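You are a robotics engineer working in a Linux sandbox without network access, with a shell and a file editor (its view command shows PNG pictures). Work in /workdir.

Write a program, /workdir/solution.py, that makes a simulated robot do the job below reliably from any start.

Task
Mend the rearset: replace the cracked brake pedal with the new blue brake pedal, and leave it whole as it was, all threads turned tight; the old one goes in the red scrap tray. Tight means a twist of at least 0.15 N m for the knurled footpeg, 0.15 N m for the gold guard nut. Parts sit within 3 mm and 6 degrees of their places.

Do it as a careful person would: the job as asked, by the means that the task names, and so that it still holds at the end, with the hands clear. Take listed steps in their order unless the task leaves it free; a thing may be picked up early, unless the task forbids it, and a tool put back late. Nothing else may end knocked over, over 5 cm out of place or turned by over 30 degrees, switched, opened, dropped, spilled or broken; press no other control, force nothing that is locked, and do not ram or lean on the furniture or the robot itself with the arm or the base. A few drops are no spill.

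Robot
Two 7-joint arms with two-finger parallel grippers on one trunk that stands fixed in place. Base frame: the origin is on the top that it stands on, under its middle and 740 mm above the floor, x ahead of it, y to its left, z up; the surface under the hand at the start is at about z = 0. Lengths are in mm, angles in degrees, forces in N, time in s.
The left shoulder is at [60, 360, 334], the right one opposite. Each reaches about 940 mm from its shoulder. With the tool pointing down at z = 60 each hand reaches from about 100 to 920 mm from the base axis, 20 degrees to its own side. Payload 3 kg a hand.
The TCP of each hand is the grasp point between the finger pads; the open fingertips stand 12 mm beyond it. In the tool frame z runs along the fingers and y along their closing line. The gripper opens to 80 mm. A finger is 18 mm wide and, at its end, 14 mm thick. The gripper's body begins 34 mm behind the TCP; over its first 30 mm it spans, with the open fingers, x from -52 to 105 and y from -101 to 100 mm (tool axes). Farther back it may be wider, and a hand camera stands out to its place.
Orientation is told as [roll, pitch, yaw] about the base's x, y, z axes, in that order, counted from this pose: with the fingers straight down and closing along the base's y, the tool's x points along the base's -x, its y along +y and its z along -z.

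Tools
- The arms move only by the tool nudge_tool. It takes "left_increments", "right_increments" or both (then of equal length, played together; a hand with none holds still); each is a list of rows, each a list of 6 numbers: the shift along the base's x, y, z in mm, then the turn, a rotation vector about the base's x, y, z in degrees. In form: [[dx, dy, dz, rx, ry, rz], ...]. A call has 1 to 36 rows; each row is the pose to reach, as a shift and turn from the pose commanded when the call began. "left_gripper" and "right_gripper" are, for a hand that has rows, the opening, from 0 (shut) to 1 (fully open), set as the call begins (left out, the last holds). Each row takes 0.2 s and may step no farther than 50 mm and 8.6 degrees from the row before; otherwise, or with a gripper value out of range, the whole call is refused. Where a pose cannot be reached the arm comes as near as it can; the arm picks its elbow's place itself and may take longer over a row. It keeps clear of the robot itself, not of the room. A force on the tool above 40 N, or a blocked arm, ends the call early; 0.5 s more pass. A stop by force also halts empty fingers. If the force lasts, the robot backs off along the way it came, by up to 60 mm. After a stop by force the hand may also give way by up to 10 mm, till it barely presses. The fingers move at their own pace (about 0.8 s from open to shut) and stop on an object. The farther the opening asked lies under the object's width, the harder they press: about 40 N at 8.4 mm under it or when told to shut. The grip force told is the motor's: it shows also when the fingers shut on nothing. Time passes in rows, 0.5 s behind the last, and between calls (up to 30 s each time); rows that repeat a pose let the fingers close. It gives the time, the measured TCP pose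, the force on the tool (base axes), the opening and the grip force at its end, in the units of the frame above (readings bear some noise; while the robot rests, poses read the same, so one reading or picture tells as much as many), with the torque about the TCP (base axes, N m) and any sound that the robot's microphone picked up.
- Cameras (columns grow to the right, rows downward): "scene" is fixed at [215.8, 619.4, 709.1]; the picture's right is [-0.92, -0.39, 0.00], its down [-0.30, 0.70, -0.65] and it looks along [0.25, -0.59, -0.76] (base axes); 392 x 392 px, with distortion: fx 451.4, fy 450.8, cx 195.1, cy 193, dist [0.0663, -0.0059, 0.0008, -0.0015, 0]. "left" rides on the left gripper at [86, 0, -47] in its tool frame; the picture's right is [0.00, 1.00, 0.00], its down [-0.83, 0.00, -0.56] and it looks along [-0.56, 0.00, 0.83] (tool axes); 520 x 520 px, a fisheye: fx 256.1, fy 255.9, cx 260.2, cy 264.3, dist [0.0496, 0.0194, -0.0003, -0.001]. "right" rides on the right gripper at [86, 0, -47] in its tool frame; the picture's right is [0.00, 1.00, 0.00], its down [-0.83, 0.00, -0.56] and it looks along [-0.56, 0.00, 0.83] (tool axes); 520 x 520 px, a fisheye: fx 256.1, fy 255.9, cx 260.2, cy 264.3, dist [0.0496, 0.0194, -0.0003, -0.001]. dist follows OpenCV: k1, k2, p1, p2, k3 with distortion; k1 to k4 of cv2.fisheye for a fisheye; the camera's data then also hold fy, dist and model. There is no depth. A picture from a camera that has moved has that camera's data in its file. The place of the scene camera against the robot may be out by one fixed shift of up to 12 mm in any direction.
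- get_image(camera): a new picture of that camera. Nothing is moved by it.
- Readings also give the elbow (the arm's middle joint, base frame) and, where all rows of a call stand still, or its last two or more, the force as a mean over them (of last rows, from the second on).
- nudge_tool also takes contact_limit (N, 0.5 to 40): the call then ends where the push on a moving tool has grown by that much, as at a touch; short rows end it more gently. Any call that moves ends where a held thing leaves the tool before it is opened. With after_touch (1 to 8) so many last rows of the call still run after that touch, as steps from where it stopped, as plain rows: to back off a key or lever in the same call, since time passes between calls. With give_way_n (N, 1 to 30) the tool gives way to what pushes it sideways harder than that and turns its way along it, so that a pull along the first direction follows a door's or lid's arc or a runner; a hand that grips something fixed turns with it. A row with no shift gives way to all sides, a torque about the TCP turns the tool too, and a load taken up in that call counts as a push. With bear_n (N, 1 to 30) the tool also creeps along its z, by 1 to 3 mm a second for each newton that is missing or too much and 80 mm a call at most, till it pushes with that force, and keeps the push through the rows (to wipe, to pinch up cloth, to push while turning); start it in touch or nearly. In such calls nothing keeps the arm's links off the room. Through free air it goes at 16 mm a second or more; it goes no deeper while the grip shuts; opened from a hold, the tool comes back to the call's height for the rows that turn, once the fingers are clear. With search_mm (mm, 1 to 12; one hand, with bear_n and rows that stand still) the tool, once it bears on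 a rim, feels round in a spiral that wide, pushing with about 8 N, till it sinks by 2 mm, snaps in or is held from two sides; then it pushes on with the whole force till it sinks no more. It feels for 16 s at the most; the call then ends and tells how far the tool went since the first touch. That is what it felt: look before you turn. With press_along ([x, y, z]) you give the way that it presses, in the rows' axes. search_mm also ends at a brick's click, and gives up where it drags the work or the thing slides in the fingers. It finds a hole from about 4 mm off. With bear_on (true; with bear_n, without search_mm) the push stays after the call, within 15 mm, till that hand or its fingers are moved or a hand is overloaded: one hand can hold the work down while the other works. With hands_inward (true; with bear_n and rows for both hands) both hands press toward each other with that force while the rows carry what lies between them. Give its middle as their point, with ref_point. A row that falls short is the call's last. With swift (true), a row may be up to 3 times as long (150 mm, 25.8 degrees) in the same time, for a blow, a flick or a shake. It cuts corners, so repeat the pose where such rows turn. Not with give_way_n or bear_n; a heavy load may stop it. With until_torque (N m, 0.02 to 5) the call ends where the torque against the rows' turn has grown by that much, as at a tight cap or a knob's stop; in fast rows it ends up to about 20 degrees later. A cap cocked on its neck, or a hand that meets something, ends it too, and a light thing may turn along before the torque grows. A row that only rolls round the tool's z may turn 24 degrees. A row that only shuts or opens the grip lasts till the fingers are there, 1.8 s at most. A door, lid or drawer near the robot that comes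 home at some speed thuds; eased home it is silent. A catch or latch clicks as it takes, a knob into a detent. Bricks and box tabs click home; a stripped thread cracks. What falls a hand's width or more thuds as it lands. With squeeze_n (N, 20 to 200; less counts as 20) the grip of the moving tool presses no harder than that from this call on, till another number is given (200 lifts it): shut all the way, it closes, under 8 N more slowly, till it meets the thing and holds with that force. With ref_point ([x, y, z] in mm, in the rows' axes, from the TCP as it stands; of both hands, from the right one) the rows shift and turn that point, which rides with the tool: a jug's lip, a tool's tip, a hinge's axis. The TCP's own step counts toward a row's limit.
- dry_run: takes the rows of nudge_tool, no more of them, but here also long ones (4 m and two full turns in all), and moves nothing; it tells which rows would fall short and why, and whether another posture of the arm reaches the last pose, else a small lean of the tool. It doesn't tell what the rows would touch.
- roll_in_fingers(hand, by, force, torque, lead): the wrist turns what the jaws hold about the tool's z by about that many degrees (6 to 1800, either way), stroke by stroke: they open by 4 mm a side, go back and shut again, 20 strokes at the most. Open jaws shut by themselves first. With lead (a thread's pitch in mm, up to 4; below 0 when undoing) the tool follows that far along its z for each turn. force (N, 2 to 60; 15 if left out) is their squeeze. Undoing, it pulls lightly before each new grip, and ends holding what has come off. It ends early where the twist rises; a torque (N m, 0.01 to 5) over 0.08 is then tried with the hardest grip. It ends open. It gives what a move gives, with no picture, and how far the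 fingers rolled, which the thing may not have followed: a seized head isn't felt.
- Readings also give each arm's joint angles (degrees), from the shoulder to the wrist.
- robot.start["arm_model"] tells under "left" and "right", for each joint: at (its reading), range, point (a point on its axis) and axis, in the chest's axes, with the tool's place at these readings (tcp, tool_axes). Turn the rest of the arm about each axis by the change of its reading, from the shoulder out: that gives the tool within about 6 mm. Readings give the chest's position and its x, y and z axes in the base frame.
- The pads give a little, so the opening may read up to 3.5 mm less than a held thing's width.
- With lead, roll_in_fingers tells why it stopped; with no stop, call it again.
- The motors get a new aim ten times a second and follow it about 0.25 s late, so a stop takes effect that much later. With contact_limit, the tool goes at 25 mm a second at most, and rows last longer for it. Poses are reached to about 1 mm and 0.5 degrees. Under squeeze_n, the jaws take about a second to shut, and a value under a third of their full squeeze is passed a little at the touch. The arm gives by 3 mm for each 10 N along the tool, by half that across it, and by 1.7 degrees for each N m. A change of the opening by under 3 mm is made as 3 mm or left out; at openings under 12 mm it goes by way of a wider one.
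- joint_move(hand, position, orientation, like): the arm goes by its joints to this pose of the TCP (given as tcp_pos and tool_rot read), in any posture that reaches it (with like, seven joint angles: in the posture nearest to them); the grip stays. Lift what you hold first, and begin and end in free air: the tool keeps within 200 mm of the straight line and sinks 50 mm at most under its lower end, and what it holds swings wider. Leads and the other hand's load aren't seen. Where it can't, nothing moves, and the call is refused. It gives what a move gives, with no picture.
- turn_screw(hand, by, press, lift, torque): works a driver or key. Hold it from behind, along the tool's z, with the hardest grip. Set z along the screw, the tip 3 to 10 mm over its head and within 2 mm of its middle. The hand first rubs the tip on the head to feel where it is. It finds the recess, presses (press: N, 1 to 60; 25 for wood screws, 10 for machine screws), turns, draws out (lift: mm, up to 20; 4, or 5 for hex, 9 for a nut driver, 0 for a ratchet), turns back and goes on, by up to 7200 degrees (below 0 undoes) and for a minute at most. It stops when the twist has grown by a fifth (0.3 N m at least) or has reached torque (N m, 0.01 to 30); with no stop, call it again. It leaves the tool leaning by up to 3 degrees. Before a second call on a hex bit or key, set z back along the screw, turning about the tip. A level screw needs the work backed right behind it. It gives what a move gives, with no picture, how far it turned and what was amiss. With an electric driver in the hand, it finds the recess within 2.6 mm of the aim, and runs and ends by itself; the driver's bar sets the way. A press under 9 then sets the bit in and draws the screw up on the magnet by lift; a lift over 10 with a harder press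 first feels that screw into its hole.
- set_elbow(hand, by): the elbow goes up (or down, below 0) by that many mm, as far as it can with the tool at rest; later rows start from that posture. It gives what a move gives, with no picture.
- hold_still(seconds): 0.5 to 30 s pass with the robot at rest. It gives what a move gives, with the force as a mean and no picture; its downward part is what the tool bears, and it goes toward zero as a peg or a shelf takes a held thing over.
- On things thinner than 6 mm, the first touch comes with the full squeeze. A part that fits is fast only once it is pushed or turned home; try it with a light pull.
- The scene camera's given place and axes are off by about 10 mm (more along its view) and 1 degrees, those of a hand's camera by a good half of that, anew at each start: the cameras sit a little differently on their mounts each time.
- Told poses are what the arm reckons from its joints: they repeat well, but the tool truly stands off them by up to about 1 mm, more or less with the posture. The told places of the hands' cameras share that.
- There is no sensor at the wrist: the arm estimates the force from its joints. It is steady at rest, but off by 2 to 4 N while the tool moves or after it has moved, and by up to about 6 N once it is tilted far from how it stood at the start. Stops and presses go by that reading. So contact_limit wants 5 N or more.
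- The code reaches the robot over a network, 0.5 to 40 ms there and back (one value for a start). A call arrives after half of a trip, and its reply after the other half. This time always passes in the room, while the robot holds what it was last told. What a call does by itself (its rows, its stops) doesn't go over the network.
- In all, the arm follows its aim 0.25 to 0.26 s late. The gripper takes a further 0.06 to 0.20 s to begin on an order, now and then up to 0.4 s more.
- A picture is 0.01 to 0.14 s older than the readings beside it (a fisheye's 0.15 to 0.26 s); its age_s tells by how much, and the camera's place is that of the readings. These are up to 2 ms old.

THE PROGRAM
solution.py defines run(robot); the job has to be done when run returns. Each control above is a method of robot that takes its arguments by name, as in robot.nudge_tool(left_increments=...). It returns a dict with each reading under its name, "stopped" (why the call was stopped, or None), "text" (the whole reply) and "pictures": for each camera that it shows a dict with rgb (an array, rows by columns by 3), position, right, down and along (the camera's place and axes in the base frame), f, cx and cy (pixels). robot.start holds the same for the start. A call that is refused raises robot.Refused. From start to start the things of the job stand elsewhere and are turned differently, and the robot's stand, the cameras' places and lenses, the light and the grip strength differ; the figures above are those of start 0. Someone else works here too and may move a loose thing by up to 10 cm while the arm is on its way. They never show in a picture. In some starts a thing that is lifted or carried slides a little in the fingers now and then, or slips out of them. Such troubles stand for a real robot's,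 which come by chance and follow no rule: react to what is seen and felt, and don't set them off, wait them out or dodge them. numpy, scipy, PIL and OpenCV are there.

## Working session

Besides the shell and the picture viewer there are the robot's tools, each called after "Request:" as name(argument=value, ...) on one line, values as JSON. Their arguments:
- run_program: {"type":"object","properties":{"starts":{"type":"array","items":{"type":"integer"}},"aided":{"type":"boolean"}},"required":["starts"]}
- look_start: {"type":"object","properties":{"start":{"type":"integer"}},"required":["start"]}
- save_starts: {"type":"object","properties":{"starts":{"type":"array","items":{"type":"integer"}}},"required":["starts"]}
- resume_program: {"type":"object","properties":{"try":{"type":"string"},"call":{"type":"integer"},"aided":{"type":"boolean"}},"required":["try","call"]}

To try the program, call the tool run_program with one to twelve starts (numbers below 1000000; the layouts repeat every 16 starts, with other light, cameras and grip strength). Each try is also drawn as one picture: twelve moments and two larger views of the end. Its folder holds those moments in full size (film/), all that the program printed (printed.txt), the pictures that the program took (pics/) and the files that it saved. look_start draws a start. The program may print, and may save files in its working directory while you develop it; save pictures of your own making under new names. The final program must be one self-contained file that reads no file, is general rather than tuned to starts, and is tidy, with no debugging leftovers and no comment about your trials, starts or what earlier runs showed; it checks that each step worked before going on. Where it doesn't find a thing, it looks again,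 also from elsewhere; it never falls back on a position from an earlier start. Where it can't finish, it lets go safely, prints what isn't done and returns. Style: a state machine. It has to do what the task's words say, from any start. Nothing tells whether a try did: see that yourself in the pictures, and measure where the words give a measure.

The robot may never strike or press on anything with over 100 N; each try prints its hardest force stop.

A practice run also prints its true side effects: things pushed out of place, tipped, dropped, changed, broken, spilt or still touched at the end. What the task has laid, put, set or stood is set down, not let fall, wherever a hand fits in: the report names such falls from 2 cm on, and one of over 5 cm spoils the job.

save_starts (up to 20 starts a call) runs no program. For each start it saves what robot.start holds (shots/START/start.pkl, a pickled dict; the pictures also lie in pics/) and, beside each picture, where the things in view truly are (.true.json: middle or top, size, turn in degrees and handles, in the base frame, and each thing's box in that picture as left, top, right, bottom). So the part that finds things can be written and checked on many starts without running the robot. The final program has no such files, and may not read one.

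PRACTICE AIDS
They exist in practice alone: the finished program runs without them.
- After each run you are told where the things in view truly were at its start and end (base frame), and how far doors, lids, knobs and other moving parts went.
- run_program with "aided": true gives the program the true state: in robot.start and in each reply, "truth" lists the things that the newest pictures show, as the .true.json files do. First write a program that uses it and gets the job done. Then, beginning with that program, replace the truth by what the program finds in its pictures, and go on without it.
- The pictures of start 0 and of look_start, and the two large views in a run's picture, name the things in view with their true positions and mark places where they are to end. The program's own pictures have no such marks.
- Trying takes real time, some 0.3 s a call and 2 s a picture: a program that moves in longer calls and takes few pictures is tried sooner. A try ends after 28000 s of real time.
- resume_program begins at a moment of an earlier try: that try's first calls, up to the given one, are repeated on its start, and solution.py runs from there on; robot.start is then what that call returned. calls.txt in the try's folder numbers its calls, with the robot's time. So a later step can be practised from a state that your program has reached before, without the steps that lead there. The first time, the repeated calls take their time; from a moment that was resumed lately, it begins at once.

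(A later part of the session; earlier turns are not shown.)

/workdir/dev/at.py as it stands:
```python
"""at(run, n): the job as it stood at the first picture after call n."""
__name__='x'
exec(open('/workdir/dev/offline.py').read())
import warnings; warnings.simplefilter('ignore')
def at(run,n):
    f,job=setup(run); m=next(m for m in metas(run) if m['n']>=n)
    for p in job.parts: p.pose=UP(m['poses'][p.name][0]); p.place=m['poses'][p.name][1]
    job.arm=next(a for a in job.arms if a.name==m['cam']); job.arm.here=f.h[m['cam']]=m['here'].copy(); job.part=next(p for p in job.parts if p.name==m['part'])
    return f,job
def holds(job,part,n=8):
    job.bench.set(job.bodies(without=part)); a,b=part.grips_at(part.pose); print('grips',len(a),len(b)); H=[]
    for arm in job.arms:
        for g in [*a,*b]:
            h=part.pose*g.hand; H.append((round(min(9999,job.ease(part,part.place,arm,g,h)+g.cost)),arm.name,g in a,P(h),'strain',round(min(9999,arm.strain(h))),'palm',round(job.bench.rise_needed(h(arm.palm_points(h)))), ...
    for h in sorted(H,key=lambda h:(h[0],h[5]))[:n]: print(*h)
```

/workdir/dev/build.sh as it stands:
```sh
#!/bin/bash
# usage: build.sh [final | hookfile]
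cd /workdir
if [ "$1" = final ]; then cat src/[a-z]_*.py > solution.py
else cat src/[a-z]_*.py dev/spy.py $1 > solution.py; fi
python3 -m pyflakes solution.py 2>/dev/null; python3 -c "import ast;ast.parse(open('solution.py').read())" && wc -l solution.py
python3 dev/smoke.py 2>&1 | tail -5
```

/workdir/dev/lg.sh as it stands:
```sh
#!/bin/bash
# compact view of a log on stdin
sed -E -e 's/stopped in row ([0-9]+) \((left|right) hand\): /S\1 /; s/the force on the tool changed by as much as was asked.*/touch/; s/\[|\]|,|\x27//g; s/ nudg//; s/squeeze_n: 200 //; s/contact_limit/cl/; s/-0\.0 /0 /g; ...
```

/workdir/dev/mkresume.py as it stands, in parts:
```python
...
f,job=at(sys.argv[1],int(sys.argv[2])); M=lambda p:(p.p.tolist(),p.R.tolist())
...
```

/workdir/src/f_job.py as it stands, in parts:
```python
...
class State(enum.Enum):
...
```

View /tmp/m.png

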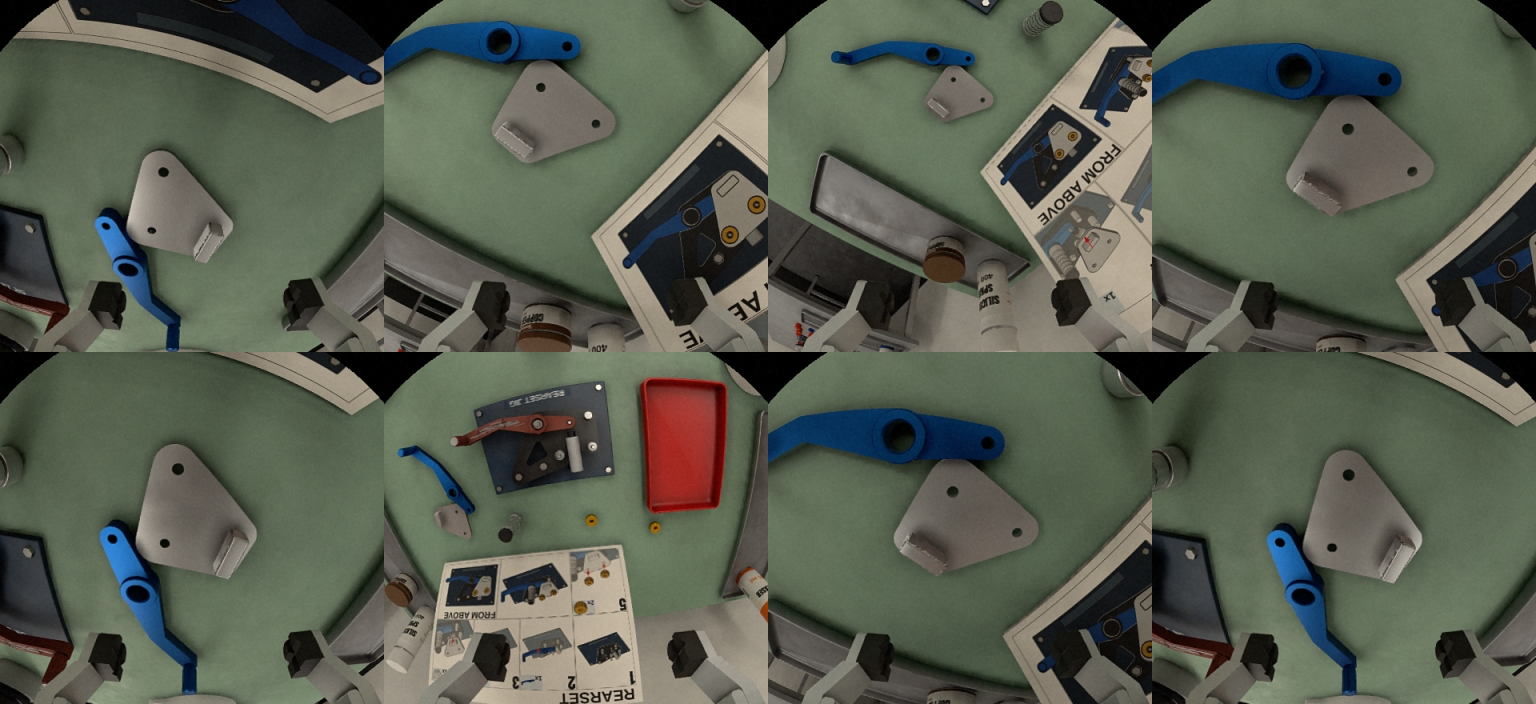

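```bash
cd /workdir && sed -n 113,160p runs/056_start139/log.txt | grep -v "^  [0-9]* [0-9]* [LR] " | dev/lg.sh 160; python3 dev/mkresume.py 056_start139 136 420; cat >> dev/h_resume.py <<'EOF'
    g = job.parts[0]; job.errands = [(g, "table")]; job.inspect = lambda: State.DONE
    g.place, job.part, job.grip = "lost", g, g.grips[0]
    for a in job.arms: a.resting = a is not job.arm
EOF
dev/build.sh dev/h_resume.py
```

```text
DROP footpeg call 109 369. 44. 141. -0. 0. 10. jig -78. 145. 141.
TROUBLE -
 T footpeg 447 -33 12 175 tilt 90 -5 30 inhand 63.3 -88.4 -129.2 165.1
RECOVER footpeg t=197
 T footpeg 447 -33 12 175 tilt 90 -5 30 inhand 62.9 -87.8 -174. 165.1
PLAN footpeg t=200
 = left footpeg lost pose 369.43 43.51 0 0 0 9.9 grip 0 0 55.16 0 0 0 goal 420 90 0 0 0 15 table cpu 0
SEARCH footpeg t=200
 115 PIC left
 120 PIC left
 124 PIC left
 128 PIC left
 131 PIC left
 136 PIC left
 140 PIC left
 146 PIC left
 = left footpeg astray pose 451.15 6.62 12.5 95.55 90 0 grip 0 0 55.16 0 0 0 goal 420 90 0 0 0 15 table cpu 6.7
 T footpeg 447 -33 12 175 tilt 90 -5 30 inhand -31.5 -0.1 -176.5 -39.7
PLAN footpeg t=243
 = left footpeg astray pose 451.15 6.62 12.5 95.55 90 0 grip 0 0 55.16 0 0 0 aside goal 420 90 0 0 0 15 table cpu 0.1
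SHOVE footpeg t=243
Traceback (most recent call last):
 File "solution.py" line 1621 in run
 try: SETUP(job spy); job.run()
 ~~~~~~~^^
 File "solution.py" line 954 in run
 state = getattr(self state.name.lower())()
1670 solution.py
smoke ok
```

Request:
resume_program(try="056_start139", call=136, aided=true)

```text
start 139: the program ran to its end; ended at 392 s after 99 calls; force stops 0; side effects: none; picture: runs/060_start139/film.png
truly, at the start (base frame, mm): blue brake pedal middle [358.0, -211.0, 23.0], turned -67.0 degrees; heel guard middle [252.0, 19.0, 64.0], turned -91.0 degrees; knurled footpeg middle [223.0, -31.0, 87.0], turned -91.0 degrees; gold guard nut middle [271.0, 42.0, 66.0], turned -91.0 degrees; gold guard nut middle [276.0, -9.0, 66.0], turned -91.0 degrees; cracked brake pedal middle [218.0, -70.0, 53.0], turned -91.0 degrees; red scrap tray top [289.0, 207.0, 4.0], turned -91.0 degrees; awning silicone spray can middle [607.0, -520.0, 107.0], turned -91.0 degrees; awning degreaser can middle [629.0, 440.0, 107.0], turned -91.0 degrees; awning copper paste tin middle [487.0, -522.0, 34.0], turned -91.0 degrees; steel drip pan middle [432.0, -516.0, 10.0], turned -91.0 degrees; rearset leaflet middle [558.0, 3.0, 133.0], turned -89.0 degrees; steel drip pan middle [454.0, 444.0, 10.0], turned -91.0 degrees
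truly, at the end (base frame, mm): blue brake pedal middle [351.0, -219.0, 23.0], turned -71.0 degrees; heel guard middle [252.0, 19.0, 64.0], turned -91.0 degrees; knurled footpeg middle [419.0, 48.0, 40.0], turned 21.0 degrees; gold guard nut middle [271.0, 42.0, 66.0], turned -91.0 degrees; gold guard nut middle [276.0, -9.0, 66.0], turned -91.0 degrees; cracked brake pedal middle [218.0, -70.0, 53.0], turned -91.0 degrees; red scrap tray top [289.0, 207.0, 4.0], turned -91.0 degrees; rearset leaflet middle [558.0, 3.0, 133.0], turned -89.0 degrees; red scrap tray middle [289.0, 207.0, 15.0], turned -91.0 degrees; steel drip pan middle [454.0, 444.0, 10.0], turned -91.0 degrees; awning degreaser can middle [629.0, 440.0, 107.0], turned -91.0 degrees
```

```bash
cd /workdir && dev/build.sh final && cp -r src /tmp/src_061
```

```text
1582 solution.py
smoke ok
```

Request:
run_program(starts=[144,145,146,147,148,149,150,151])

```text
start 144: the program ran to its end; ended at 1118 s after 495 calls; force stops 0; side effects: none; picture: runs/061_start144/film.png
truly, at the start (base frame, mm): blue brake pedal middle [283.0, -316.0, 23.0], turned -67.0 degrees; heel guard middle [277.0, -8.0, 64.0], turned -100.0 degrees; knurled footpeg middle [241.0, -54.0, 87.0], turned -100.0 degrees; gold guard nut middle [299.0, 11.0, 66.0], turned -100.0 degrees; gold guard nut middle [296.0, -39.0, 66.0], turned -100.0 degrees; cracked brake pedal middle [230.0, -91.0, 53.0], turned -100.0 degrees; red scrap tray top [342.0, 172.0, 4.0], turned -100.0 degrees; awning degreaser can middle [714.0, 349.0, 107.0], turned -100.0 degrees; steel drip pan middle [542.0, 380.0, 10.0], turned -100.0 degrees; rearset leaflet middle [573.0, -127.0, 133.0], turned -107.0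 degrees; awning silicone spray can middle [545.0, -596.0, 107.0], turned -100.0 degrees; red scrap tray middle [342.0, 172.0, 15.0], turned -100.0 degrees; awning copper paste tin middle [426.0, -580.0, 34.0], turned -100.0 degrees; steel drip pan middle [373.0, -565.0, 10.0], turned -100.0 degrees
truly, at the end (base frame, mm): blue brake pedal middle [229.0, -91.0, 53.0], turned -101.0 degrees; heel guard middle [277.0, -8.0, 64.0], turned -100.0 degrees; knurled footpeg middle [241.0, -54.0, 87.0], turned 1.0 degrees; gold guard nut middle [299.0, 11.0, 66.0], turned -26.0 degrees; gold guard nut middle [296.0, -39.0, 66.0], turned -18.0 degrees; cracked brake pedal middle [344.0, 171.0, 27.0], turned 171.0 degrees; red scrap tray top [342.0, 172.0, 4.0], turned -100.0 degrees; awning silicone spray can middle [545.0, -596.0, 107.0], turned -100.0 degrees; awning copper paste tin middle [426.0, -580.0, 34.0], turned -100.0 degrees; steel drip pan middle [373.0, -565.0, 10.0], turned -100.0 degrees

start 145: the program ran to its end; ended at 1216 s after 525 calls; force stops 0; side effects: none; picture: runs/061_start145/film.png
truly, at the start (base frame, mm): blue brake pedal middle [152.0, -222.0, 23.0], turned 4.0 degrees; heel guard middle [262.0, 86.0, 64.0], turned -98.0 degrees; knurled footpeg middle [228.0, 39.0, 87.0], turned -98.0 degrees; gold guard nut middle [284.0, 106.0, 66.0], turned -98.0 degrees; gold guard nut middle [283.0, 56.0, 66.0], turned -98.0 degrees; cracked brake pedal middle [219.0, 1.0, 53.0], turned -98.0 degrees; red scrap tray top [320.0, 269.0, 4.0], turned -98.0 degrees; awning degreaser can middle [685.0, 461.0, 107.0], turned -98.0 degrees; rearset leaflet middle [584.0, 71.0, 133.0], turned -96.0 degrees; red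 scrap tray middle [320.0, 269.0, 15.0], turned -98.0 degrees; steel drip pan middle [511.0, 485.0, 10.0], turned -98.0 degrees; awning silicone spray can middle [555.0, -490.0, 107.0], turned -98.0 degrees
truly, at the end (base frame, mm): blue brake pedal middle [219.0, 1.0, 53.0], turned -98.0 degrees; heel guard middle [263.0, 86.0, 64.0], turned -98.0 degrees; knurled footpeg middle [228.0, 39.0, 87.0], turned 2.0 degrees; gold guard nut middle [284.0, 106.0, 66.0], turned -41.0 degrees; gold guard nut middle [283.0, 56.0, 66.0], turned -32.0 degrees; cracked brake pedal middle [321.0, 268.0, 27.0], turned 173.0 degrees; red scrap tray top [320.0, 269.0, 4.0], turned -98.0 degrees; awning silicone spray can middle [555.0, -490.0, 107.0], turned -98.0 degrees; awning copper paste tin middle [435.0, -479.0, 34.0], turned -98.0 degrees; awning degreaser can middle [685.0, 461.0, 107.0], turned -98.0 degrees

start 146: the program ran to its end; ended at 1182 s after 503 calls; force stops 0; side effects: none; picture: runs/061_start146/film.png
truly, at the start (base frame, mm): blue brake pedal middle [314.0, -302.0, 23.0], turned 114.0 degrees; heel guard middle [286.0, 1.0, 64.0], turned -85.0 degrees; knurled footpeg middle [263.0, -52.0, 87.0], turned -85.0 degrees; gold guard nut middle [302.0, 26.0, 66.0], turned -85.0 degrees; gold guard nut middle [313.0, -23.0, 66.0], turned -85.0 degrees; cracked brake pedal middle [262.0, -91.0, 53.0], turned -85.0 degrees; red scrap tray top [301.0, 193.0, 4.0], turned -85.0 degrees; rearset leaflet middle [606.0, 44.0, 133.0], turned -76.0 degrees; awning degreaser can middle [613.0, 462.0, 107.0], turned -85.0 degrees; red scrap tray middle [301.0, 193.0, 15.0], turned -85.0 degrees; steel drip pan middle [439.0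, 446.0, 10.0], turned -85.0 degrees; awning silicone spray can middle [700.0, -494.0, 107.0], turned -85.0 degrees; awning copper paste tin middle [581.0, -510.0, 34.0], turned -85.0 degrees; steel drip pan middle [526.0, -510.0, 10.0], turned -85.0 degrees
truly, at the end (base frame, mm): blue brake pedal middle [262.0, -91.0, 53.0], turned -85.0 degrees; heel guard middle [286.0, 1.0, 64.0], turned -85.0 degrees; knurled footpeg middle [263.0, -52.0, 87.0], turned 16.0 degrees; gold guard nut middle [302.0, 26.0, 66.0], turned 176.0 degrees; gold guard nut middle [313.0, -23.0, 66.0], turned -26.0 degrees; cracked brake pedal middle [303.0, 193.0, 27.0], turned -173.0 degrees; red scrap tray top [301.0, 193.0, 4.0], turned -85.0 degrees; awning degreaser can middle [613.0, 462.0, 107.0], turned -85.0 degrees; awning copper paste tin middle [581.0, -510.0, 34.0], turned -85.0 degrees; awning silicone spray can middle [700.0, -494.0, 107.0], turned -85.0 degrees; steel drip pan middle [526.0, -510.0, 10.0], turned -85.0 degrees
carry: the right arm stopped in row 1 (right hand): the held thing left the tool

start 147: the program ran to its end; ended at 1138 s after 475 calls; force stops 0; side effects: none; picture: runs/061_start147/film.png
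truly, at the start (base frame, mm): blue brake pedal middle [338.0, -277.0, 23.0], turned -127.0 degrees; heel guard middle [267.0, -5.0, 64.0], turned -91.0 degrees; knurled footpeg middle [239.0, -56.0, 87.0], turned -91.0 degrees; cracked brake pedal middle [234.0, -94.0, 53.0], turned -91.0 degrees; red scrap tray top [302.0, 183.0, 4.0], turned -91.0 degrees; rearset leaflet middle [548.0, 3.0, 133.0], turned -87.0 degrees; awning silicone spray can middle [627.0, -542.0, 107.0], turned -91.0 degrees; awning degreaser can middle [641.0, 418.0, 107.0], turned -91.0 degrees; awning copper paste tin middle [507.0, -545.0, 34.0], turned -91.0 degrees; red scrap tray middle [302.0, 183.0, 15.0], turned -91.0 degrees; steel drip pan middle [466.0, 421.0, 10.0], turned -91.0 degrees; steel drip pan middle [452.0, -539.0, 10.0], turned -91.0 degrees
truly, at the end (base frame, mm): blue brake pedal middle [234.0, -94.0, 53.0], turned -91.0 degrees; heel guard middle [267.0, -5.0, 64.0], turned -91.0 degrees; knurled footpeg middle [239.0, -56.0, 87.0], turned 13.0 degrees; gold guard nut middle [286.0, 17.0, 66.0], turned -28.0 degrees; gold guard nut middle [291.0, -33.0, 66.0], turned 6.0 degrees; cracked brake pedal middle [304.0, 184.0, 27.0], turned 0.0 degrees; red scrap tray top [302.0, 183.0, 4.0], turned -91.0 degrees; awning silicone spray can middle [627.0, -542.0, 107.0], turned -91.0 degrees; awning copper paste tin middle [507.0, -545.0, 34.0], turned -91.0 degrees; awning degreaser can middle [641.0, 418.0, 107.0], turned -91.0 degrees; steel drip pan middle [452.0, -539.0, 10.0], turned -91.0 degrees

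start 148: the program ran to its end; ended at 1099 s after 460 calls; force stops 0; side effects: none; picture: runs/061_start148/film.png
truly, at the start (base frame, mm): blue brake pedal middle [417.0, -222.0, 23.0], turned -100.0 degrees; heel guard middle [270.0, -49.0, 64.0], turned -81.0 degrees; knurled footpeg middle [252.0, -103.0, 87.0], turned -81.0 degrees; gold guard nut middle [285.0, -23.0, 66.0], turned -81.0 degrees; gold guard nut middle [299.0, -71.0, 66.0], turned -81.0 degrees; cracked brake pedal middle [254.0, -142.0, 53.0], turned -81.0 degrees; red scrap tray top [271.0, 143.0, 4.0], turned -81.0 degrees; rearset leaflet middle [613.0, -118.0, 133.0], turned -78.0 degrees; red scrap tray middle [271.0, 143.0, 15.0], turned -81.0 degrees; awning degreaser can middle [562.0, 435.0, 107.0], turned -81.0 degrees; awning silicone spray can middle [720.0, -512.0, 107.0], turned -81.0 degrees; awning copper paste tin middle [603.0, -536.0, 34.0], turned -81.0 degrees; steel drip pan middle [548.0, -541.0, 10.0], turned -81.0 degrees
truly, at the end (base frame, mm): blue brake pedal middle [253.0, -142.0, 53.0], turned -81.0 degrees; heel guard middle [271.0, -49.0, 64.0], turned -81.0 degrees; knurled footpeg middle [252.0, -103.0, 87.0], turned 20.0 degrees; gold guard nut middle [285.0, -23.0, 66.0], turned -28.0 degrees; gold guard nut middle [299.0, -71.0, 67.0], turned -14.0 degrees; cracked brake pedal middle [276.0, 128.0, 27.0], turned -170.0 degrees; red scrap tray top [271.0, 143.0, 4.0], turned -81.0 degrees; awning copper paste tin middle [603.0, -536.0, 34.0], turned -81.0 degrees; awning silicone spray can middle [720.0, -512.0, 107.0], turned -81.0 degrees; steel drip pan middle [548.0, -541.0, 10.0], turned -81.0 degrees

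start 149: the program ran to its end; ended at 1171 s after 503 calls; force stops 0; side effects: none; picture: runs/061_start149/film.png
truly, at the start (base frame, mm): blue brake pedal middle [359.0, -304.0, 23.0], turned 156.0 degrees; heel guard middle [252.0, 73.0, 64.0], turned -92.0 degrees; knurled footpeg middle [222.0, 23.0, 87.0], turned -92.0 degrees; gold guard nut middle [271.0, 95.0, 66.0], turned -92.0 degrees; gold guard nut middle [275.0, 45.0, 66.0], turned -92.0 degrees; cracked brake pedal middle [217.0, -15.0, 53.0], turned -92.0 degrees; red scrap tray top [291.0, 261.0, 4.0], turned -92.0 degrees; awning degreaser can middle [635.0, 488.0, 107.0], turned -92.0 degrees; rearset leaflet middle [563.0, 24.0, 133.0], turned -104.0 degrees; steel drip pan middle [460.0, 494.0, 10.0], turned -92.0 degrees; awning silicone spray can middle [599.0, -472.0, 107.0], turned -92.0 degrees; red scrap tray middle [291.0, 261.0, 15.0], turned -92.0 degrees; awning copper paste tin middle [479.0, -472.0, 34.0], turned -92.0 degrees; steel drip pan middle [424.0, -465.0, 10.0], turned -92.0 degrees
truly, at the end (base frame, mm): blue brake pedal middle [216.0, -15.0, 53.0], turned -93.0 degrees; heel guard middle [252.0, 73.0, 64.0], turned -92.0 degrees; knurled footpeg middle [222.0, 23.0, 87.0], turned 5.0 degrees; gold guard nut middle [271.0, 95.0, 66.0], turned -41.0 degrees; gold guard nut middle [275.0, 45.0, 66.0], turned -31.0 degrees; cracked brake pedal middle [291.0, 260.0, 27.0], turned 178.0 degrees; red scrap tray top [291.0, 261.0, 4.0], turned -92.0 degrees; awning silicone spray can middle [599.0, -472.0, 107.0], turned -92.0 degrees; awning copper paste tin middle [479.0, -472.0, 34.0], turned -92.0 degrees; steel drip pan middle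 [460.0, 494.0, 10.0], turned -92.0 degrees

start 150: the program ran to its end; ended at 1159 s after 482 calls; force stops 0; side effects: none; picture: runs/061_start150/film.png
truly, at the start (base frame, mm): blue brake pedal middle [306.0, -228.0, 23.0], turned -139.0 degrees; heel guard middle [255.0, 32.0, 64.0], turned -82.0 degrees; knurled footpeg middle [235.0, -22.0, 87.0], turned -82.0 degrees; gold guard nut middle [270.0, 57.0, 66.0], turned -82.0 degrees; gold guard nut middle [283.0, 9.0, 66.0], turned -82.0 degrees; cracked brake pedal middle [236.0, -61.0, 53.0], turned -82.0 degrees; red scrap tray top [260.0, 224.0, 4.0], turned -82.0 degrees; rearset leaflet middle [580.0, -72.0, 133.0], turned -84.0 degrees; awning degreaser can middle [557.0, 509.0, 107.0], turned -82.0 degrees; awning silicone spray can middle [695.0, -441.0, 107.0], turned -82.0 degrees; awning copper paste tin middle [577.0, -463.0, 34.0], turned -82.0 degrees; steel drip pan middle [521.0, -466.0, 10.0], turned -82.0 degrees
truly, at the end (base frame, mm): blue brake pedal middle [236.0, -61.0, 53.0], turned -82.0 degrees; heel guard middle [256.0, 32.0, 64.0], turned -82.0 degrees; knurled footpeg middle [235.0, -22.0, 87.0], turned 14.0 degrees; gold guard nut middle [270.0, 57.0, 66.0], turned 4.0 degrees; gold guard nut middle [283.0, 9.0, 66.0], turned 10.0 degrees; cracked brake pedal middle [261.0, 224.0, 27.0], turned -171.0 degrees; red scrap tray top [260.0, 224.0, 4.0], turned -82.0 degrees; awning degreaser can middle [557.0, 509.0, 107.0], turned -82.0 degrees; steel drip pan middle [384.0, 484.0, 10.0], turned -82.0 degrees; awning copper paste tin middle [577.0, -463.0, 34.0], turned -82.0 degrees

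start 151: the program ran to its end; ended at 1168 s after 492 calls; force stops 0; side effects: none; picture: runs/061_start151/film.png
truly, at the start (base frame, mm): blue brake pedal middle [348.0, -87.0, 23.0], turned 64.0 degrees; heel guard middle [210.0, 42.0, 64.0], turned -96.0 degrees; knurled footpeg middle [178.0, -6.0, 87.0], turned -96.0 degrees; gold guard nut middle [231.0, 63.0, 66.0], turned -96.0 degrees; gold guard nut middle [232.0, 13.0, 66.0], turned -96.0 degrees; cracked brake pedal middle [169.0, -43.0, 53.0], turned -96.0 degrees; red scrap tray top [263.0, 227.0, 4.0], turned -96.0 degrees; awning degreaser can middle [621.0, 430.0, 107.0], turned -96.0 degrees; rearset leaflet middle [531.0, -67.0, 133.0], turned -99.0 degrees; steel drip pan middle [447.0, 449.0, 10.0], turned -96.0 degrees; red scrap tray middle [263.0, 227.0, 15.0], turned -96.0 degrees
truly, at the end (base frame, mm): blue brake pedal middle [169.0, -43.0, 53.0], turned -96.0 degrees; heel guard middle [210.0, 43.0, 64.0], turned -96.0 degrees; knurled footpeg middle [178.0, -6.0, 87.0], turned 8.0 degrees; gold guard nut middle [231.0, 63.0, 66.0], turned -39.0 degrees; gold guard nut middle [232.0, 13.0, 66.0], turned -29.0 degrees; cracked brake pedal middle [263.0, 225.0, 27.0], turned 176.0 degrees; red scrap tray top [263.0, 227.0, 4.0], turned -96.0 degrees; awning silicone spray can middle [520.0, -524.0, 107.0], turned -96.0 degrees; awning copper paste tin middle [400.0, -517.0, 34.0], turned -96.0 degrees; awning degreaser can middle [621.0, 430.0, 107.0], turned -96.0 degrees; steel drip pan middle [346.0, -506.0, 10.0], turned -96.0 degrees
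```

Request:
run_program(starts=[152,153,154,155,156,157,158,159])

```text
start 152: the program ran to its end; ended at 1174 s after 479 calls; force stops 0; side effects: none; picture: runs/062_start152/film.png
truly, at the start (base frame, mm): blue brake pedal middle [402.0, -293.0, 23.0], turned 145.0 degrees; heel guard middle [279.0, -35.0, 64.0], turned -85.0 degrees; knurled footpeg middle [256.0, -89.0, 87.0], turned -85.0 degrees; gold guard nut middle [295.0, -11.0, 66.0], turned -85.0 degrees; gold guard nut middle [305.0, -60.0, 66.0], turned -85.0 degrees; cracked brake pedal middle [255.0, -127.0, 53.0], turned -85.0 degrees; red scrap tray top [293.0, 156.0, 4.0], turned -85.0 degrees; rearset leaflet middle [615.0, -43.0, 133.0], turned -84.0 degrees; awning silicone spray can middle [694.0, -530.0, 107.0], turned -85.0 degrees; awning copper paste tin middle [575.0, -546.0, 34.0], turned -85.0 degrees; awning degreaser can middle [604.0, 426.0, 107.0], turned -85.0 degrees; steel drip pan middle [520.0, -546.0, 10.0], turned -85.0 degrees
truly, at the end (base frame, mm): blue brake pedal middle [255.0, -127.0, 53.0], turned -85.0 degrees; heel guard middle [279.0, -35.0, 64.0], turned -85.0 degrees; knurled footpeg middle [256.0, -89.0, 87.0], turned 14.0 degrees; gold guard nut middle [295.0, -11.0, 66.0], turned -28.0 degrees; gold guard nut middle [305.0, -60.0, 66.0], turned -18.0 degrees; cracked brake pedal middle [296.0, 141.0, 27.0], turned -174.0 degrees; awning degreaser can middle [604.0, 426.0, 107.0], turned -85.0 degrees; awning silicone spray can middle [694.0, -530.0, 107.0], turned -85.0 degrees; awning copper paste tin middle [575.0, -546.0, 34.0], turned -85.0 degrees; steel drip pan middle [520.0, -546.0, 10.0], turned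 -85.0 degrees

start 153: the program ran to its end; ended at 1142 s after 498 calls; force stops 0; side effects: none; picture: runs/062_start153/film.png
truly, at the start (base frame, mm): blue brake pedal middle [258.0, -330.0, 23.0], turned 71.0 degrees; heel guard middle [214.0, -89.0, 64.0], turned -102.0 degrees; knurled footpeg middle [176.0, -133.0, 87.0], turned -102.0 degrees; gold guard nut middle [237.0, -70.0, 66.0], turned -102.0 degrees; gold guard nut middle [232.0, -120.0, 66.0], turned -102.0 degrees; cracked brake pedal middle [164.0, -170.0, 53.0], turned -102.0 degrees; red scrap tray top [285.0, 90.0, 4.0], turned -102.0 degrees; awning silicone spray can middle [463.0, -684.0, 107.0], turned -102.0 degrees; awning copper paste tin middle [345.0, -664.0, 34.0], turned -102.0 degrees; rearset leaflet middle [503.0, -306.0, 133.0], turned -98.0 degrees; steel drip pan middle [292.0, -648.0, 10.0], turned -102.0 degrees; awning degreaser can middle [662.0, 255.0, 107.0], turned -102.0 degrees
truly, at the end (base frame, mm): blue brake pedal middle [164.0, -170.0, 53.0], turned -102.0 degrees; heel guard middle [213.0, -89.0, 64.0], turned -102.0 degrees; knurled footpeg middle [176.0, -133.0, 87.0], turned 1.0 degrees; gold guard nut middle [237.0, -70.0, 66.0], turned -39.0 degrees; gold guard nut middle [232.0, -120.0, 67.0], turned -27.0 degrees; awning silicone spray can middle [463.0, -684.0, 107.0], turned -102.0 degrees; awning copper paste tin middle [345.0, -664.0, 34.0], turned -102.0 degrees; steel drip pan middle [292.0, -648.0, 10.0], turned -102.0 degrees

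start 154: the program ran to its end; ended at 1142 s after 490 calls; force stops 0; side effects: none; picture: runs/062_start154/film.png
truly, at the start (base frame, mm): blue brake pedal middle [332.0, -225.0, 23.0], turned 96.0 degrees; heel guard middle [265.0, 115.0, 64.0], turned -92.0 degrees; knurled footpeg middle [235.0, 65.0, 87.0], turned -92.0 degrees; gold guard nut middle [284.0, 137.0, 66.0], turned -92.0 degrees; gold guard nut middle [288.0, 87.0, 66.0], turned -92.0 degrees; cracked brake pedal middle [229.0, 27.0, 53.0], turned -92.0 degrees; red scrap tray top [305.0, 302.0, 4.0], turned -92.0 degrees; awning degreaser can middle [649.0, 528.0, 107.0], turned -92.0 degrees; rearset leaflet middle [577.0, -32.0, 133.0], turned -97.0 degrees; steel drip pan middle [474.0, 536.0, 10.0], turned -92.0 degrees; red scrap tray middle [305.0, 302.0, 15.0], turned -92.0 degrees
truly, at the end (base frame, mm): blue brake pedal middle [229.0, 27.0, 53.0], turned -93.0 degrees; heel guard middle [265.0, 116.0, 64.0], turned -92.0 degrees; knurled footpeg middle [235.0, 65.0, 87.0], turned 8.0 degrees; gold guard nut middle [284.0, 137.0, 66.0], turned -38.0 degrees; gold guard nut middle [288.0, 87.0, 66.0], turned -30.0 degrees; cracked brake pedal middle [304.0, 302.0, 27.0], turned 178.0 degrees; red scrap tray top [305.0, 302.0, 4.0], turned -92.0 degrees; awning degreaser can middle [649.0, 528.0, 107.0], turned -92.0 degrees; awning silicone spray can middle [610.0, -431.0, 107.0], turned -92.0 degrees; steel drip pan middle [474.0, 536.0, 10.0], turned -92.0 degrees; awning copper paste tin middle [490.0, -431.0, 34.0], turned -92.0 degrees

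start 155: the program ran to its end; ended at 1276 s after 546 calls; force stops 0; side effects: none; picture: runs/062_start155/film.png
truly, at the start (base frame, mm): blue brake pedal middle [358.0, -211.0, 23.0], turned -67.0 degrees; heel guard middle [252.0, 19.0, 64.0], turned -91.0 degrees; knurled footpeg middle [223.0, -31.0, 87.0], turned -91.0 degrees; cracked brake pedal middle [218.0, -70.0, 53.0], turned -91.0 degrees; red scrap tray top [289.0, 207.0, 4.0], turned -91.0 degrees; awning degreaser can middle [629.0, 440.0, 107.0], turned -91.0 degrees; awning silicone spray can middle [607.0, -520.0, 107.0], turned -91.0 degrees; rearset leaflet middle [558.0, 3.0, 133.0], turned -89.0 degrees; awning copper paste tin middle [487.0, -522.0, 34.0], turned -91.0 degrees; steel drip pan middle [432.0, -516.0, 10.0], turned -91.0 degrees; steel drip pan middle [454.0, 444.0, 10.0], turned -91.0 degrees
truly, at the end (base frame, mm): blue brake pedal middle [218.0, -70.0, 53.0], turned -92.0 degrees; heel guard middle [252.0, 19.0, 64.0], turned -91.0 degrees; knurled footpeg middle [223.0, -31.0, 87.0], turned -4.0 degrees; gold guard nut middle [271.0, 42.0, 66.0], turned -42.0 degrees; gold guard nut middle [276.0, -9.0, 66.0], turned 116.0 degrees; cracked brake pedal middle [288.0, 206.0, 27.0], turned 179.0 degrees; red scrap tray top [289.0, 207.0, 4.0], turned -91.0 degrees; awning silicone spray can middle [607.0, -520.0, 107.0], turned -91.0 degrees; awning copper paste tin middle [487.0, -522.0, 34.0], turned -91.0 degrees; awning degreaser can middle [629.0, 440.0, 107.0], turned -91.0 degrees; steel drip pan middle [432.0, -516.0, 10.0], turned -91.0 degrees

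start 156: the program ran to its end; ended at 1175 s after 494 calls; force stops 1, the hardest at 40 N; side effects: none; picture: runs/062_start156/film.png
truly, at the start (base frame, mm): blue brake pedal middle [247.0, -279.0, 23.0], turned -29.0 degrees; heel guard middle [272.0, 55.0, 64.0], turned -94.0 degrees; knurled footpeg middle [240.0, 6.0, 87.0], turned -94.0 degrees; gold guard nut middle [292.0, 76.0, 66.0], turned -94.0 degrees; gold guard nut middle [294.0, 26.0, 66.0], turned -94.0 degrees; cracked brake pedal middle [233.0, -32.0, 53.0], turned -94.0 degrees; red scrap tray top [318.0, 241.0, 4.0], turned -94.0 degrees; rearset leaflet middle [562.0, -144.0, 133.0], turned -84.0 degrees; awning degreaser can middle [670.0, 455.0, 107.0], turned -94.0 degrees; awning silicone spray can middle [598.0, -502.0, 107.0], turned -94.0 degrees; steel drip pan middle [496.0, 468.0, 10.0], turned -94.0 degrees; red scrap tray middle [318.0, 241.0, 15.0], turned -94.0 degrees
truly, at the end (base frame, mm): blue brake pedal middle [233.0, -32.0, 53.0], turned -95.0 degrees; heel guard middle [271.0, 55.0, 64.0], turned -94.0 degrees; knurled footpeg middle [240.0, 6.0, 87.0], turned 76.0 degrees; gold guard nut middle [292.0, 76.0, 66.0], turned -44.0 degrees; gold guard nut middle [294.0, 26.0, 66.0], turned -35.0 degrees; cracked brake pedal middle [319.0, 242.0, 27.0], turned 177.0 degrees; awning silicone spray can middle [598.0, -502.0, 107.0], turned -94.0 degrees; awning copper paste tin middle [478.0, -498.0, 34.0], turned -94.0 degrees; awning degreaser can middle [670.0, 455.0, 107.0], turned -94.0 degrees; steel drip pan middle [424.0, -489.0, 10.0], turned -94.0 degrees

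start 157: the program ran to its end; ended at 1106 s after 466 calls; force stops 0; side effects: none; picture: runs/062_start157/film.png
truly, at the start (base frame, mm): blue brake pedal middle [285.0, -322.0, 23.0], turned 112.0 degrees; heel guard middle [213.0, -20.0, 64.0], turned -101.0 degrees; knurled footpeg middle [176.0, -65.0, 87.0], turned -101.0 degrees; gold guard nut middle [235.0, 0.0, 66.0], turned -101.0 degrees; gold guard nut middle [232.0, -51.0, 66.0], turned -101.0 degrees; cracked brake pedal middle [164.0, -102.0, 53.0], turned -101.0 degrees; red scrap tray top [280.0, 160.0, 4.0], turned -101.0 degrees; awning degreaser can middle [654.0, 333.0, 107.0], turned -101.0 degrees; awning silicone spray can middle [474.0, -610.0, 107.0], turned -101.0 degrees; rearset leaflet middle [532.0, -142.0, 133.0], turned -103.0 degrees; awning copper paste tin middle [355.0, -592.0, 34.0], turned -101.0 degrees; steel drip pan middle [302.0, -577.0, 10.0], turned -101.0 degrees; steel drip pan middle [482.0, 366.0, 10.0], turned -101.0 degrees
truly, at the end (base frame, mm): blue brake pedal middle [164.0, -102.0, 53.0], turned -101.0 degrees; heel guard middle [213.0, -20.0, 64.0], turned -101.0 degrees; knurled footpeg middle [176.0, -65.0, 87.0], turned 5.0 degrees; gold guard nut middle [235.0, 0.0, 66.0], turned -34.0 degrees; gold guard nut middle [232.0, -51.0, 66.0], turned -26.0 degrees; cracked brake pedal middle [279.0, 144.0, 27.0], turned 170.0 degrees; red scrap tray top [280.0, 160.0, 4.0], turned -101.0 degrees; awning silicone spray can middle [474.0, -610.0, 107.0], turned -101.0 degrees; awning copper paste tin middle [355.0, -592.0, 34.0], turned -101.0 degrees; steel drip pan middle [302.0, -577.0, 10.0], turned -101.0 degrees

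start 158: the program ran to its end; ended at 1305 s after 567 calls; force stops 0; side effects: none; picture: runs/062_start158/film.png
truly, at the start (base frame, mm): blue brake pedal middle [296.0, -258.0, 23.0], turned -141.0 degrees; heel guard middle [254.0, 45.0, 64.0], turned -100.0 degrees; knurled footpeg middle [218.0, 0.0, 87.0], turned -100.0 degrees; gold guard nut middle [276.0, 65.0, 66.0], turned -100.0 degrees; gold guard nut middle [273.0, 14.0, 66.0], turned -100.0 degrees; cracked brake pedal middle [207.0, -38.0, 53.0], turned -100.0 degrees; red scrap tray top [318.0, 226.0, 4.0], turned -100.0 degrees; rearset leaflet middle [552.0, -76.0, 133.0], turned -90.0 degrees; awning silicone spray can middle [524.0, -541.0, 107.0], turned -100.0 degrees; red scrap tray middle [318.0, 226.0, 15.0], turned -100.0 degrees; awning degreaser can middle [690.0, 404.0, 107.0], turned -100.0 degrees; awning copper paste tin middle [405.0, -526.0, 34.0], turned -100.0 degrees; steel drip pan middle [352.0, -511.0, 10.0], turned -100.0 degrees; steel drip pan middle [517.0, 435.0, 10.0], turned -100.0 degrees
truly, at the end (base frame, mm): blue brake pedal middle [207.0, -38.0, 53.0], turned -100.0 degrees; heel guard middle [253.0, 45.0, 64.0], turned -100.0 degrees; knurled footpeg middle [218.0, 0.0, 87.0], turned -135.0 degrees; gold guard nut middle [276.0, 65.0, 66.0], turned -41.0 degrees; gold guard nut middle [273.0, 14.0, 67.0], turned -31.0 degrees; cracked brake pedal middle [317.0, 226.0, 27.0], turned 171.0 degrees; red scrap tray top [318.0, 226.0, 4.0], turned -100.0 degrees; awning silicone spray can middle [524.0, -541.0, 107.0], turned -100.0 degrees; awning copper paste tin middle [405.0, -526.0, 34.0], turned -100.0 degrees; steel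 drip pan middle [352.0, -511.0, 10.0], turned -100.0 degrees
carry: the left arm stopped in row 3 (left hand): the held thing left the tool
mount: the heel guard doesn't go over its stud

start 159: the program ran to its end; ended at 1158 s after 487 calls; force stops 0; side effects: none; picture: runs/062_start159/film.png
truly, at the start (base frame, mm): blue brake pedal middle [215.0, -221.0, 23.0], turned -88.0 degrees; heel guard middle [229.0, 93.0, 64.0], turned -90.0 degrees; knurled footpeg middle [202.0, 42.0, 87.0], turned -90.0 degrees; gold guard nut middle [248.0, 116.0, 66.0], turned -90.0 degrees; cracked brake pedal middle [198.0, 4.0, 53.0], turned -90.0 degrees; red scrap tray top [261.0, 282.0, 4.0], turned -90.0 degrees; awning degreaser can middle [595.0, 524.0, 107.0], turned -90.0 degrees; awning silicone spray can middle [599.0, -436.0, 107.0], turned -90.0 degrees; steel drip pan middle [420.0, 523.0, 10.0], turned -90.0 degrees; awning copper paste tin middle [479.0, -442.0, 34.0], turned -90.0 degrees; steel drip pan middle [424.0, -437.0, 10.0], turned -90.0 degrees; red scrap tray middle [261.0, 282.0, 15.0], turned -90.0 degrees
truly, at the end (base frame, mm): blue brake pedal middle [197.0, 4.0, 53.0], turned -90.0 degrees; heel guard middle [230.0, 94.0, 64.0], turned -90.0 degrees; knurled footpeg middle [202.0, 42.0, 87.0], turned 9.0 degrees; gold guard nut middle [248.0, 116.0, 66.0], turned -37.0 degrees; gold guard nut middle [254.0, 66.0, 66.0], turned -28.0 degrees; cracked brake pedal middle [260.0, 267.0, 27.0], turned -179.0 degrees; red scrap tray top [261.0, 282.0, 4.0], turned -90.0 degrees; awning degreaser can middle [595.0, 524.0, 107.0], turned -90.0 degrees; awning silicone spray can middle [599.0, -436.0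, 107.0], turned -90.0 degrees; awning copper paste tin middle [479.0, -442.0, 34.0], turned -90.0 degrees; steel drip pan middle [420.0, 523.0, 10.0], turned -90.0 degrees
```

```bash
cd /workdir; cat src/[a-z]_*.py | cmp - solution.py && echo same; ls runs/062_start156; grep -n -i "force" runs/062_start156/calls.txt | cut -c1-260 | grep -v "changed by as much" | head; head -3 runs/062_start156/calls.txt | cut -c1-300
```

```text
same
calls.txt
film
film.png
pics
printed.txt
solution.py
1 1.4 s nudge_tool
2 2.5 s nudge_tool
3 3.5 s nudge_tool
```

View /workdir/runs/062_start153/film.png

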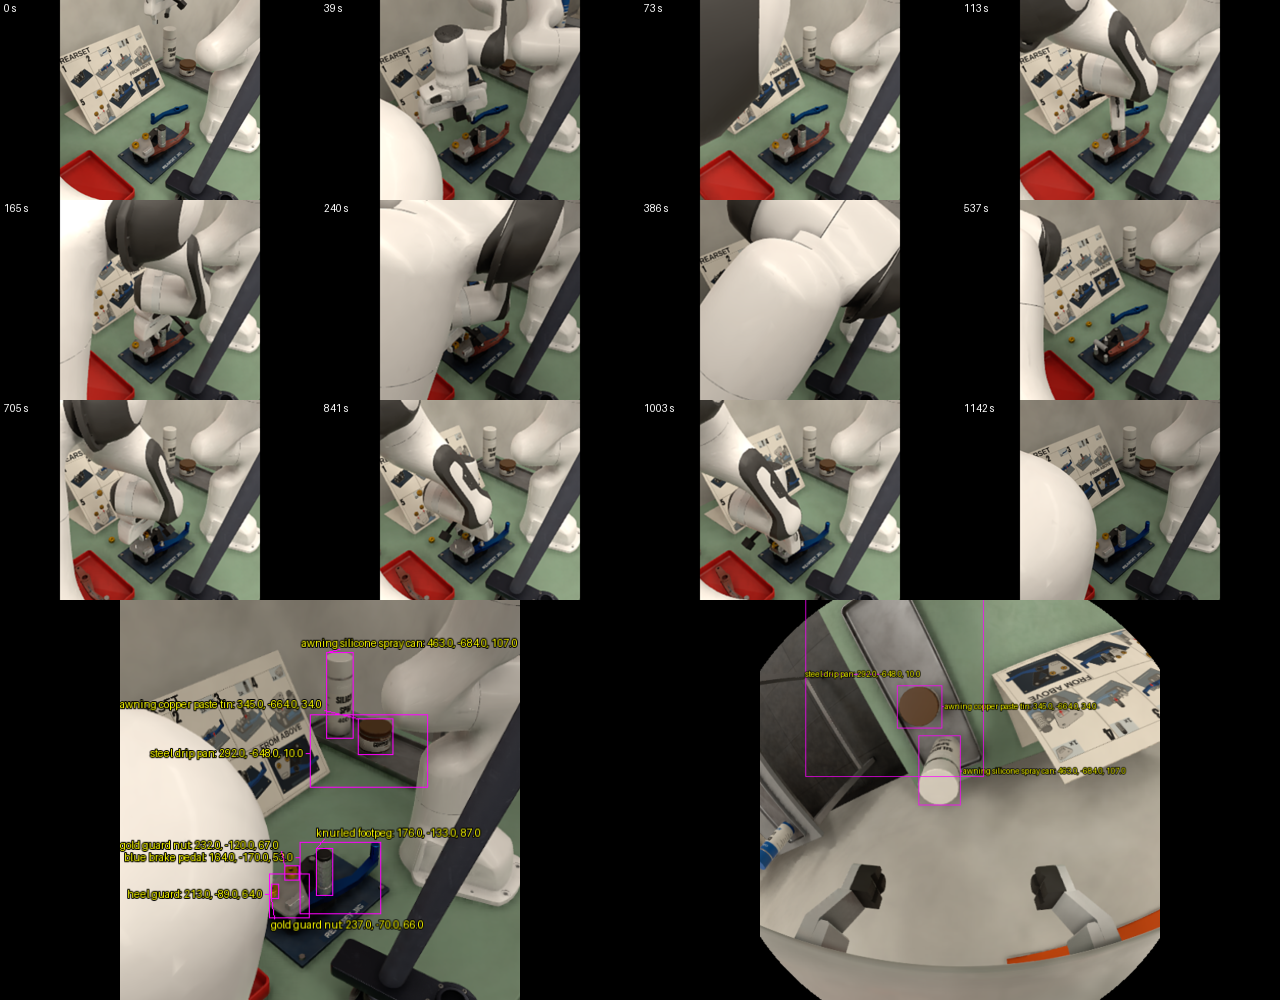

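```bash
cd /workdir && awk 'NF>4' runs/062_start156/calls.txt | cut -c1-200 | head -40; cat runs/062_start156/printed.txt; ls runs/062_start156/pics | grep png | tr '\n' ' '; tail -75 runs/062_start156/calls.txt | awk '{printf "%s:%s:%s ", $1,$2,substr($4,1,4)}'
```

```text
000_left.png 000_right.png 000_scene.png 012_right.png 018_right.png 024_right.png 029_right.png 033_right.png 037_right.png 040_right.png 053_left.png 059_left.png 066_left.png 071_left.png 075_left.png 078_left.png 082_left.png 142_left.png 222_right.png 291_right.png 310_right.png 314_right.png 332_right.png 342_left.png 364_left.png 368_left.png 388_left.png 397_right.png 415_right.png 463_right.png 512_right.png 549_right.png 420:897.9:nudg 421:900.0:nudg 422:901.6:nudg 423:904.1:nudg 424:912.8:roll 425:916.3:nudg 426:917.3:nudg 427:926.3:roll 428:929.8:nudg 429:930.8:nudg 430:939.7:roll 431:943.3:nudg 432:944.2:nudg 433:953.2:roll 434:956.8:nudg 435:957.7:nudg 436:966.4:roll 437:970.0:nudg 438:970.9:nudg 439:979.9:roll 440:983.4:nudg 441:984.4:nudg 442:993.6:roll 443:997.2:nudg 444:998.1:nudg 445:1007.1:roll 446:1010.7:nudg 447:1011.6:nudg 448:1020.3:roll 449:1023.9:nudg 450:1024.8:nudg 451:1040.6:roll 452:1041.9:nudg 453:1043.0:nudg 454:1045.1:nudg 455:1046.1:hold 456:1046.2:get_ 457:1047.2:nudg 458:1048.4:nudg 459:1049.3:nudg 460:1051.7:nudg 461:1053.8:nudg 462:1055.0:nudg 463:1056.1:nudg 464:1057.4:nudg 465:1060.5:nudg 466:1062.1:nudg 467:1065.2:nudg 468:1073.8:roll 469:1077.4:nudg 470:1078.3:nudg 471:1087.0:roll 472:1090.5:nudg 473:1091.5:nudg 474:1100.2:roll 475:1103.7:nudg 476:1104.7:nudg 477:1113.7:roll 478:1117.2:nudg 479:1118.2:nudg 480:1127.1:roll 481:1130.7:nudg 482:1131.6:nudg 483:1140.6:roll 484:1144.2:nudg 485:1145.1:nudg 486:1160.8:roll 487:1162.2:nudg 488:1163.2:nudg 489:1165.1:nudg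 490:1166.2:hold 491:1166.2:get_ 492:1168.2:nudg 493:1170.2:nudg 494:1174.9:nudg 
```

```bash
cd /workdir && cp solution.py /tmp/solution_062.py && dev/build.sh
```

```text
1657 solution.py
smoke ok
```

Request:
run_program(starts=[156,158], aided=true)

```text
start 156: the program ran to its end; ended at 1490 s after 670 calls; force stops 0; side effects: none; picture: runs/063_start156/film.png
truly, at the start (base frame, mm): blue brake pedal middle [247.0, -279.0, 23.0], turned -29.0 degrees; heel guard middle [272.0, 55.0, 64.0], turned -94.0 degrees; knurled footpeg middle [240.0, 6.0, 87.0], turned -94.0 degrees; gold guard nut middle [292.0, 76.0, 66.0], turned -94.0 degrees; gold guard nut middle [294.0, 26.0, 66.0], turned -94.0 degrees; cracked brake pedal middle [233.0, -32.0, 53.0], turned -94.0 degrees; red scrap tray top [318.0, 241.0, 4.0], turned -94.0 degrees; rearset leaflet middle [562.0, -144.0, 133.0], turned -84.0 degrees; awning degreaser can middle [670.0, 455.0, 107.0], turned -94.0 degrees; awning silicone spray can middle [598.0, -502.0, 107.0], turned -94.0 degrees; steel drip pan middle [496.0, 468.0, 10.0], turned -94.0 degrees; red scrap tray middle [318.0, 241.0, 15.0], turned -94.0 degrees
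truly, at the end (base frame, mm): blue brake pedal middle [233.0, -32.0, 53.0], turned -95.0 degrees; heel guard middle [272.0, 55.0, 64.0], turned -94.0 degrees; knurled footpeg middle [240.0, 6.0, 87.0], turned 7.0 degrees; gold guard nut middle [292.0, 76.0, 66.0], turned -120.0 degrees; gold guard nut middle [294.0, 26.0, 66.0], turned -59.0 degrees; cracked brake pedal middle [317.0, 241.0, 27.0], turned 176.0 degrees; awning silicone spray can middle [598.0, -502.0, 107.0], turned -94.0 degrees; awning copper paste tin middle [478.0, -498.0, 34.0], turned -94.0 degrees; awning degreaser can middle [670.0, 455.0, 107.0], turned -94.0 degrees; steel drip pan middle [424.0, -489.0, 10.0], turned -94.0 degrees
carry: right arm stopped in row 6 (right hand): held thing lef | lay: guard nut 1 doesn't come down on table

start 158: the program ran to its end; ended at 1155 s after 485 calls; force stops 0; side effects: none; picture: runs/063_start158/film.png
truly, at the start (base frame, mm): blue brake pedal middle [296.0, -258.0, 23.0], turned -141.0 degrees; heel guard middle [254.0, 45.0, 64.0], turned -100.0 degrees; knurled footpeg middle [218.0, 0.0, 87.0], turned -100.0 degrees; gold guard nut middle [276.0, 65.0, 66.0], turned -100.0 degrees; gold guard nut middle [273.0, 14.0, 66.0], turned -100.0 degrees; cracked brake pedal middle [207.0, -38.0, 53.0], turned -100.0 degrees; red scrap tray top [318.0, 226.0, 4.0], turned -100.0 degrees; rearset leaflet middle [552.0, -76.0, 133.0], turned -90.0 degrees; awning silicone spray can middle [524.0, -541.0, 107.0], turned -100.0 degrees; red scrap tray middle [318.0, 226.0, 15.0], turned -100.0 degrees; awning degreaser can middle [690.0, 404.0, 107.0], turned -100.0 degrees; awning copper paste tin middle [405.0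, -526.0, 34.0], turned -100.0 degrees; steel drip pan middle [352.0, -511.0, 10.0], turned -100.0 degrees; steel drip pan middle [517.0, 435.0, 10.0], turned -100.0 degrees
truly, at the end (base frame, mm): blue brake pedal middle [206.0, -38.0, 53.0], turned -100.0 degrees; heel guard middle [254.0, 45.0, 64.0], turned -100.0 degrees; knurled footpeg middle [218.0, 0.0, 87.0], turned -134.0 degrees; gold guard nut middle [276.0, 65.0, 66.0], turned -41.0 degrees; gold guard nut middle [273.0, 14.0, 67.0], turned -30.0 degrees; cracked brake pedal middle [318.0, 226.0, 27.0], turned 170.0 degrees; red scrap tray top [318.0, 226.0, 4.0], turned -100.0 degrees; awning silicone spray can middle [524.0, -541.0, 107.0], turned -100.0 degrees; awning copper paste tin middle [405.0, -526.0, 34.0], turned -100.0 degrees; steel drip pan middle [352.0, -511.0, 10.0], turned -100.0 degrees
```

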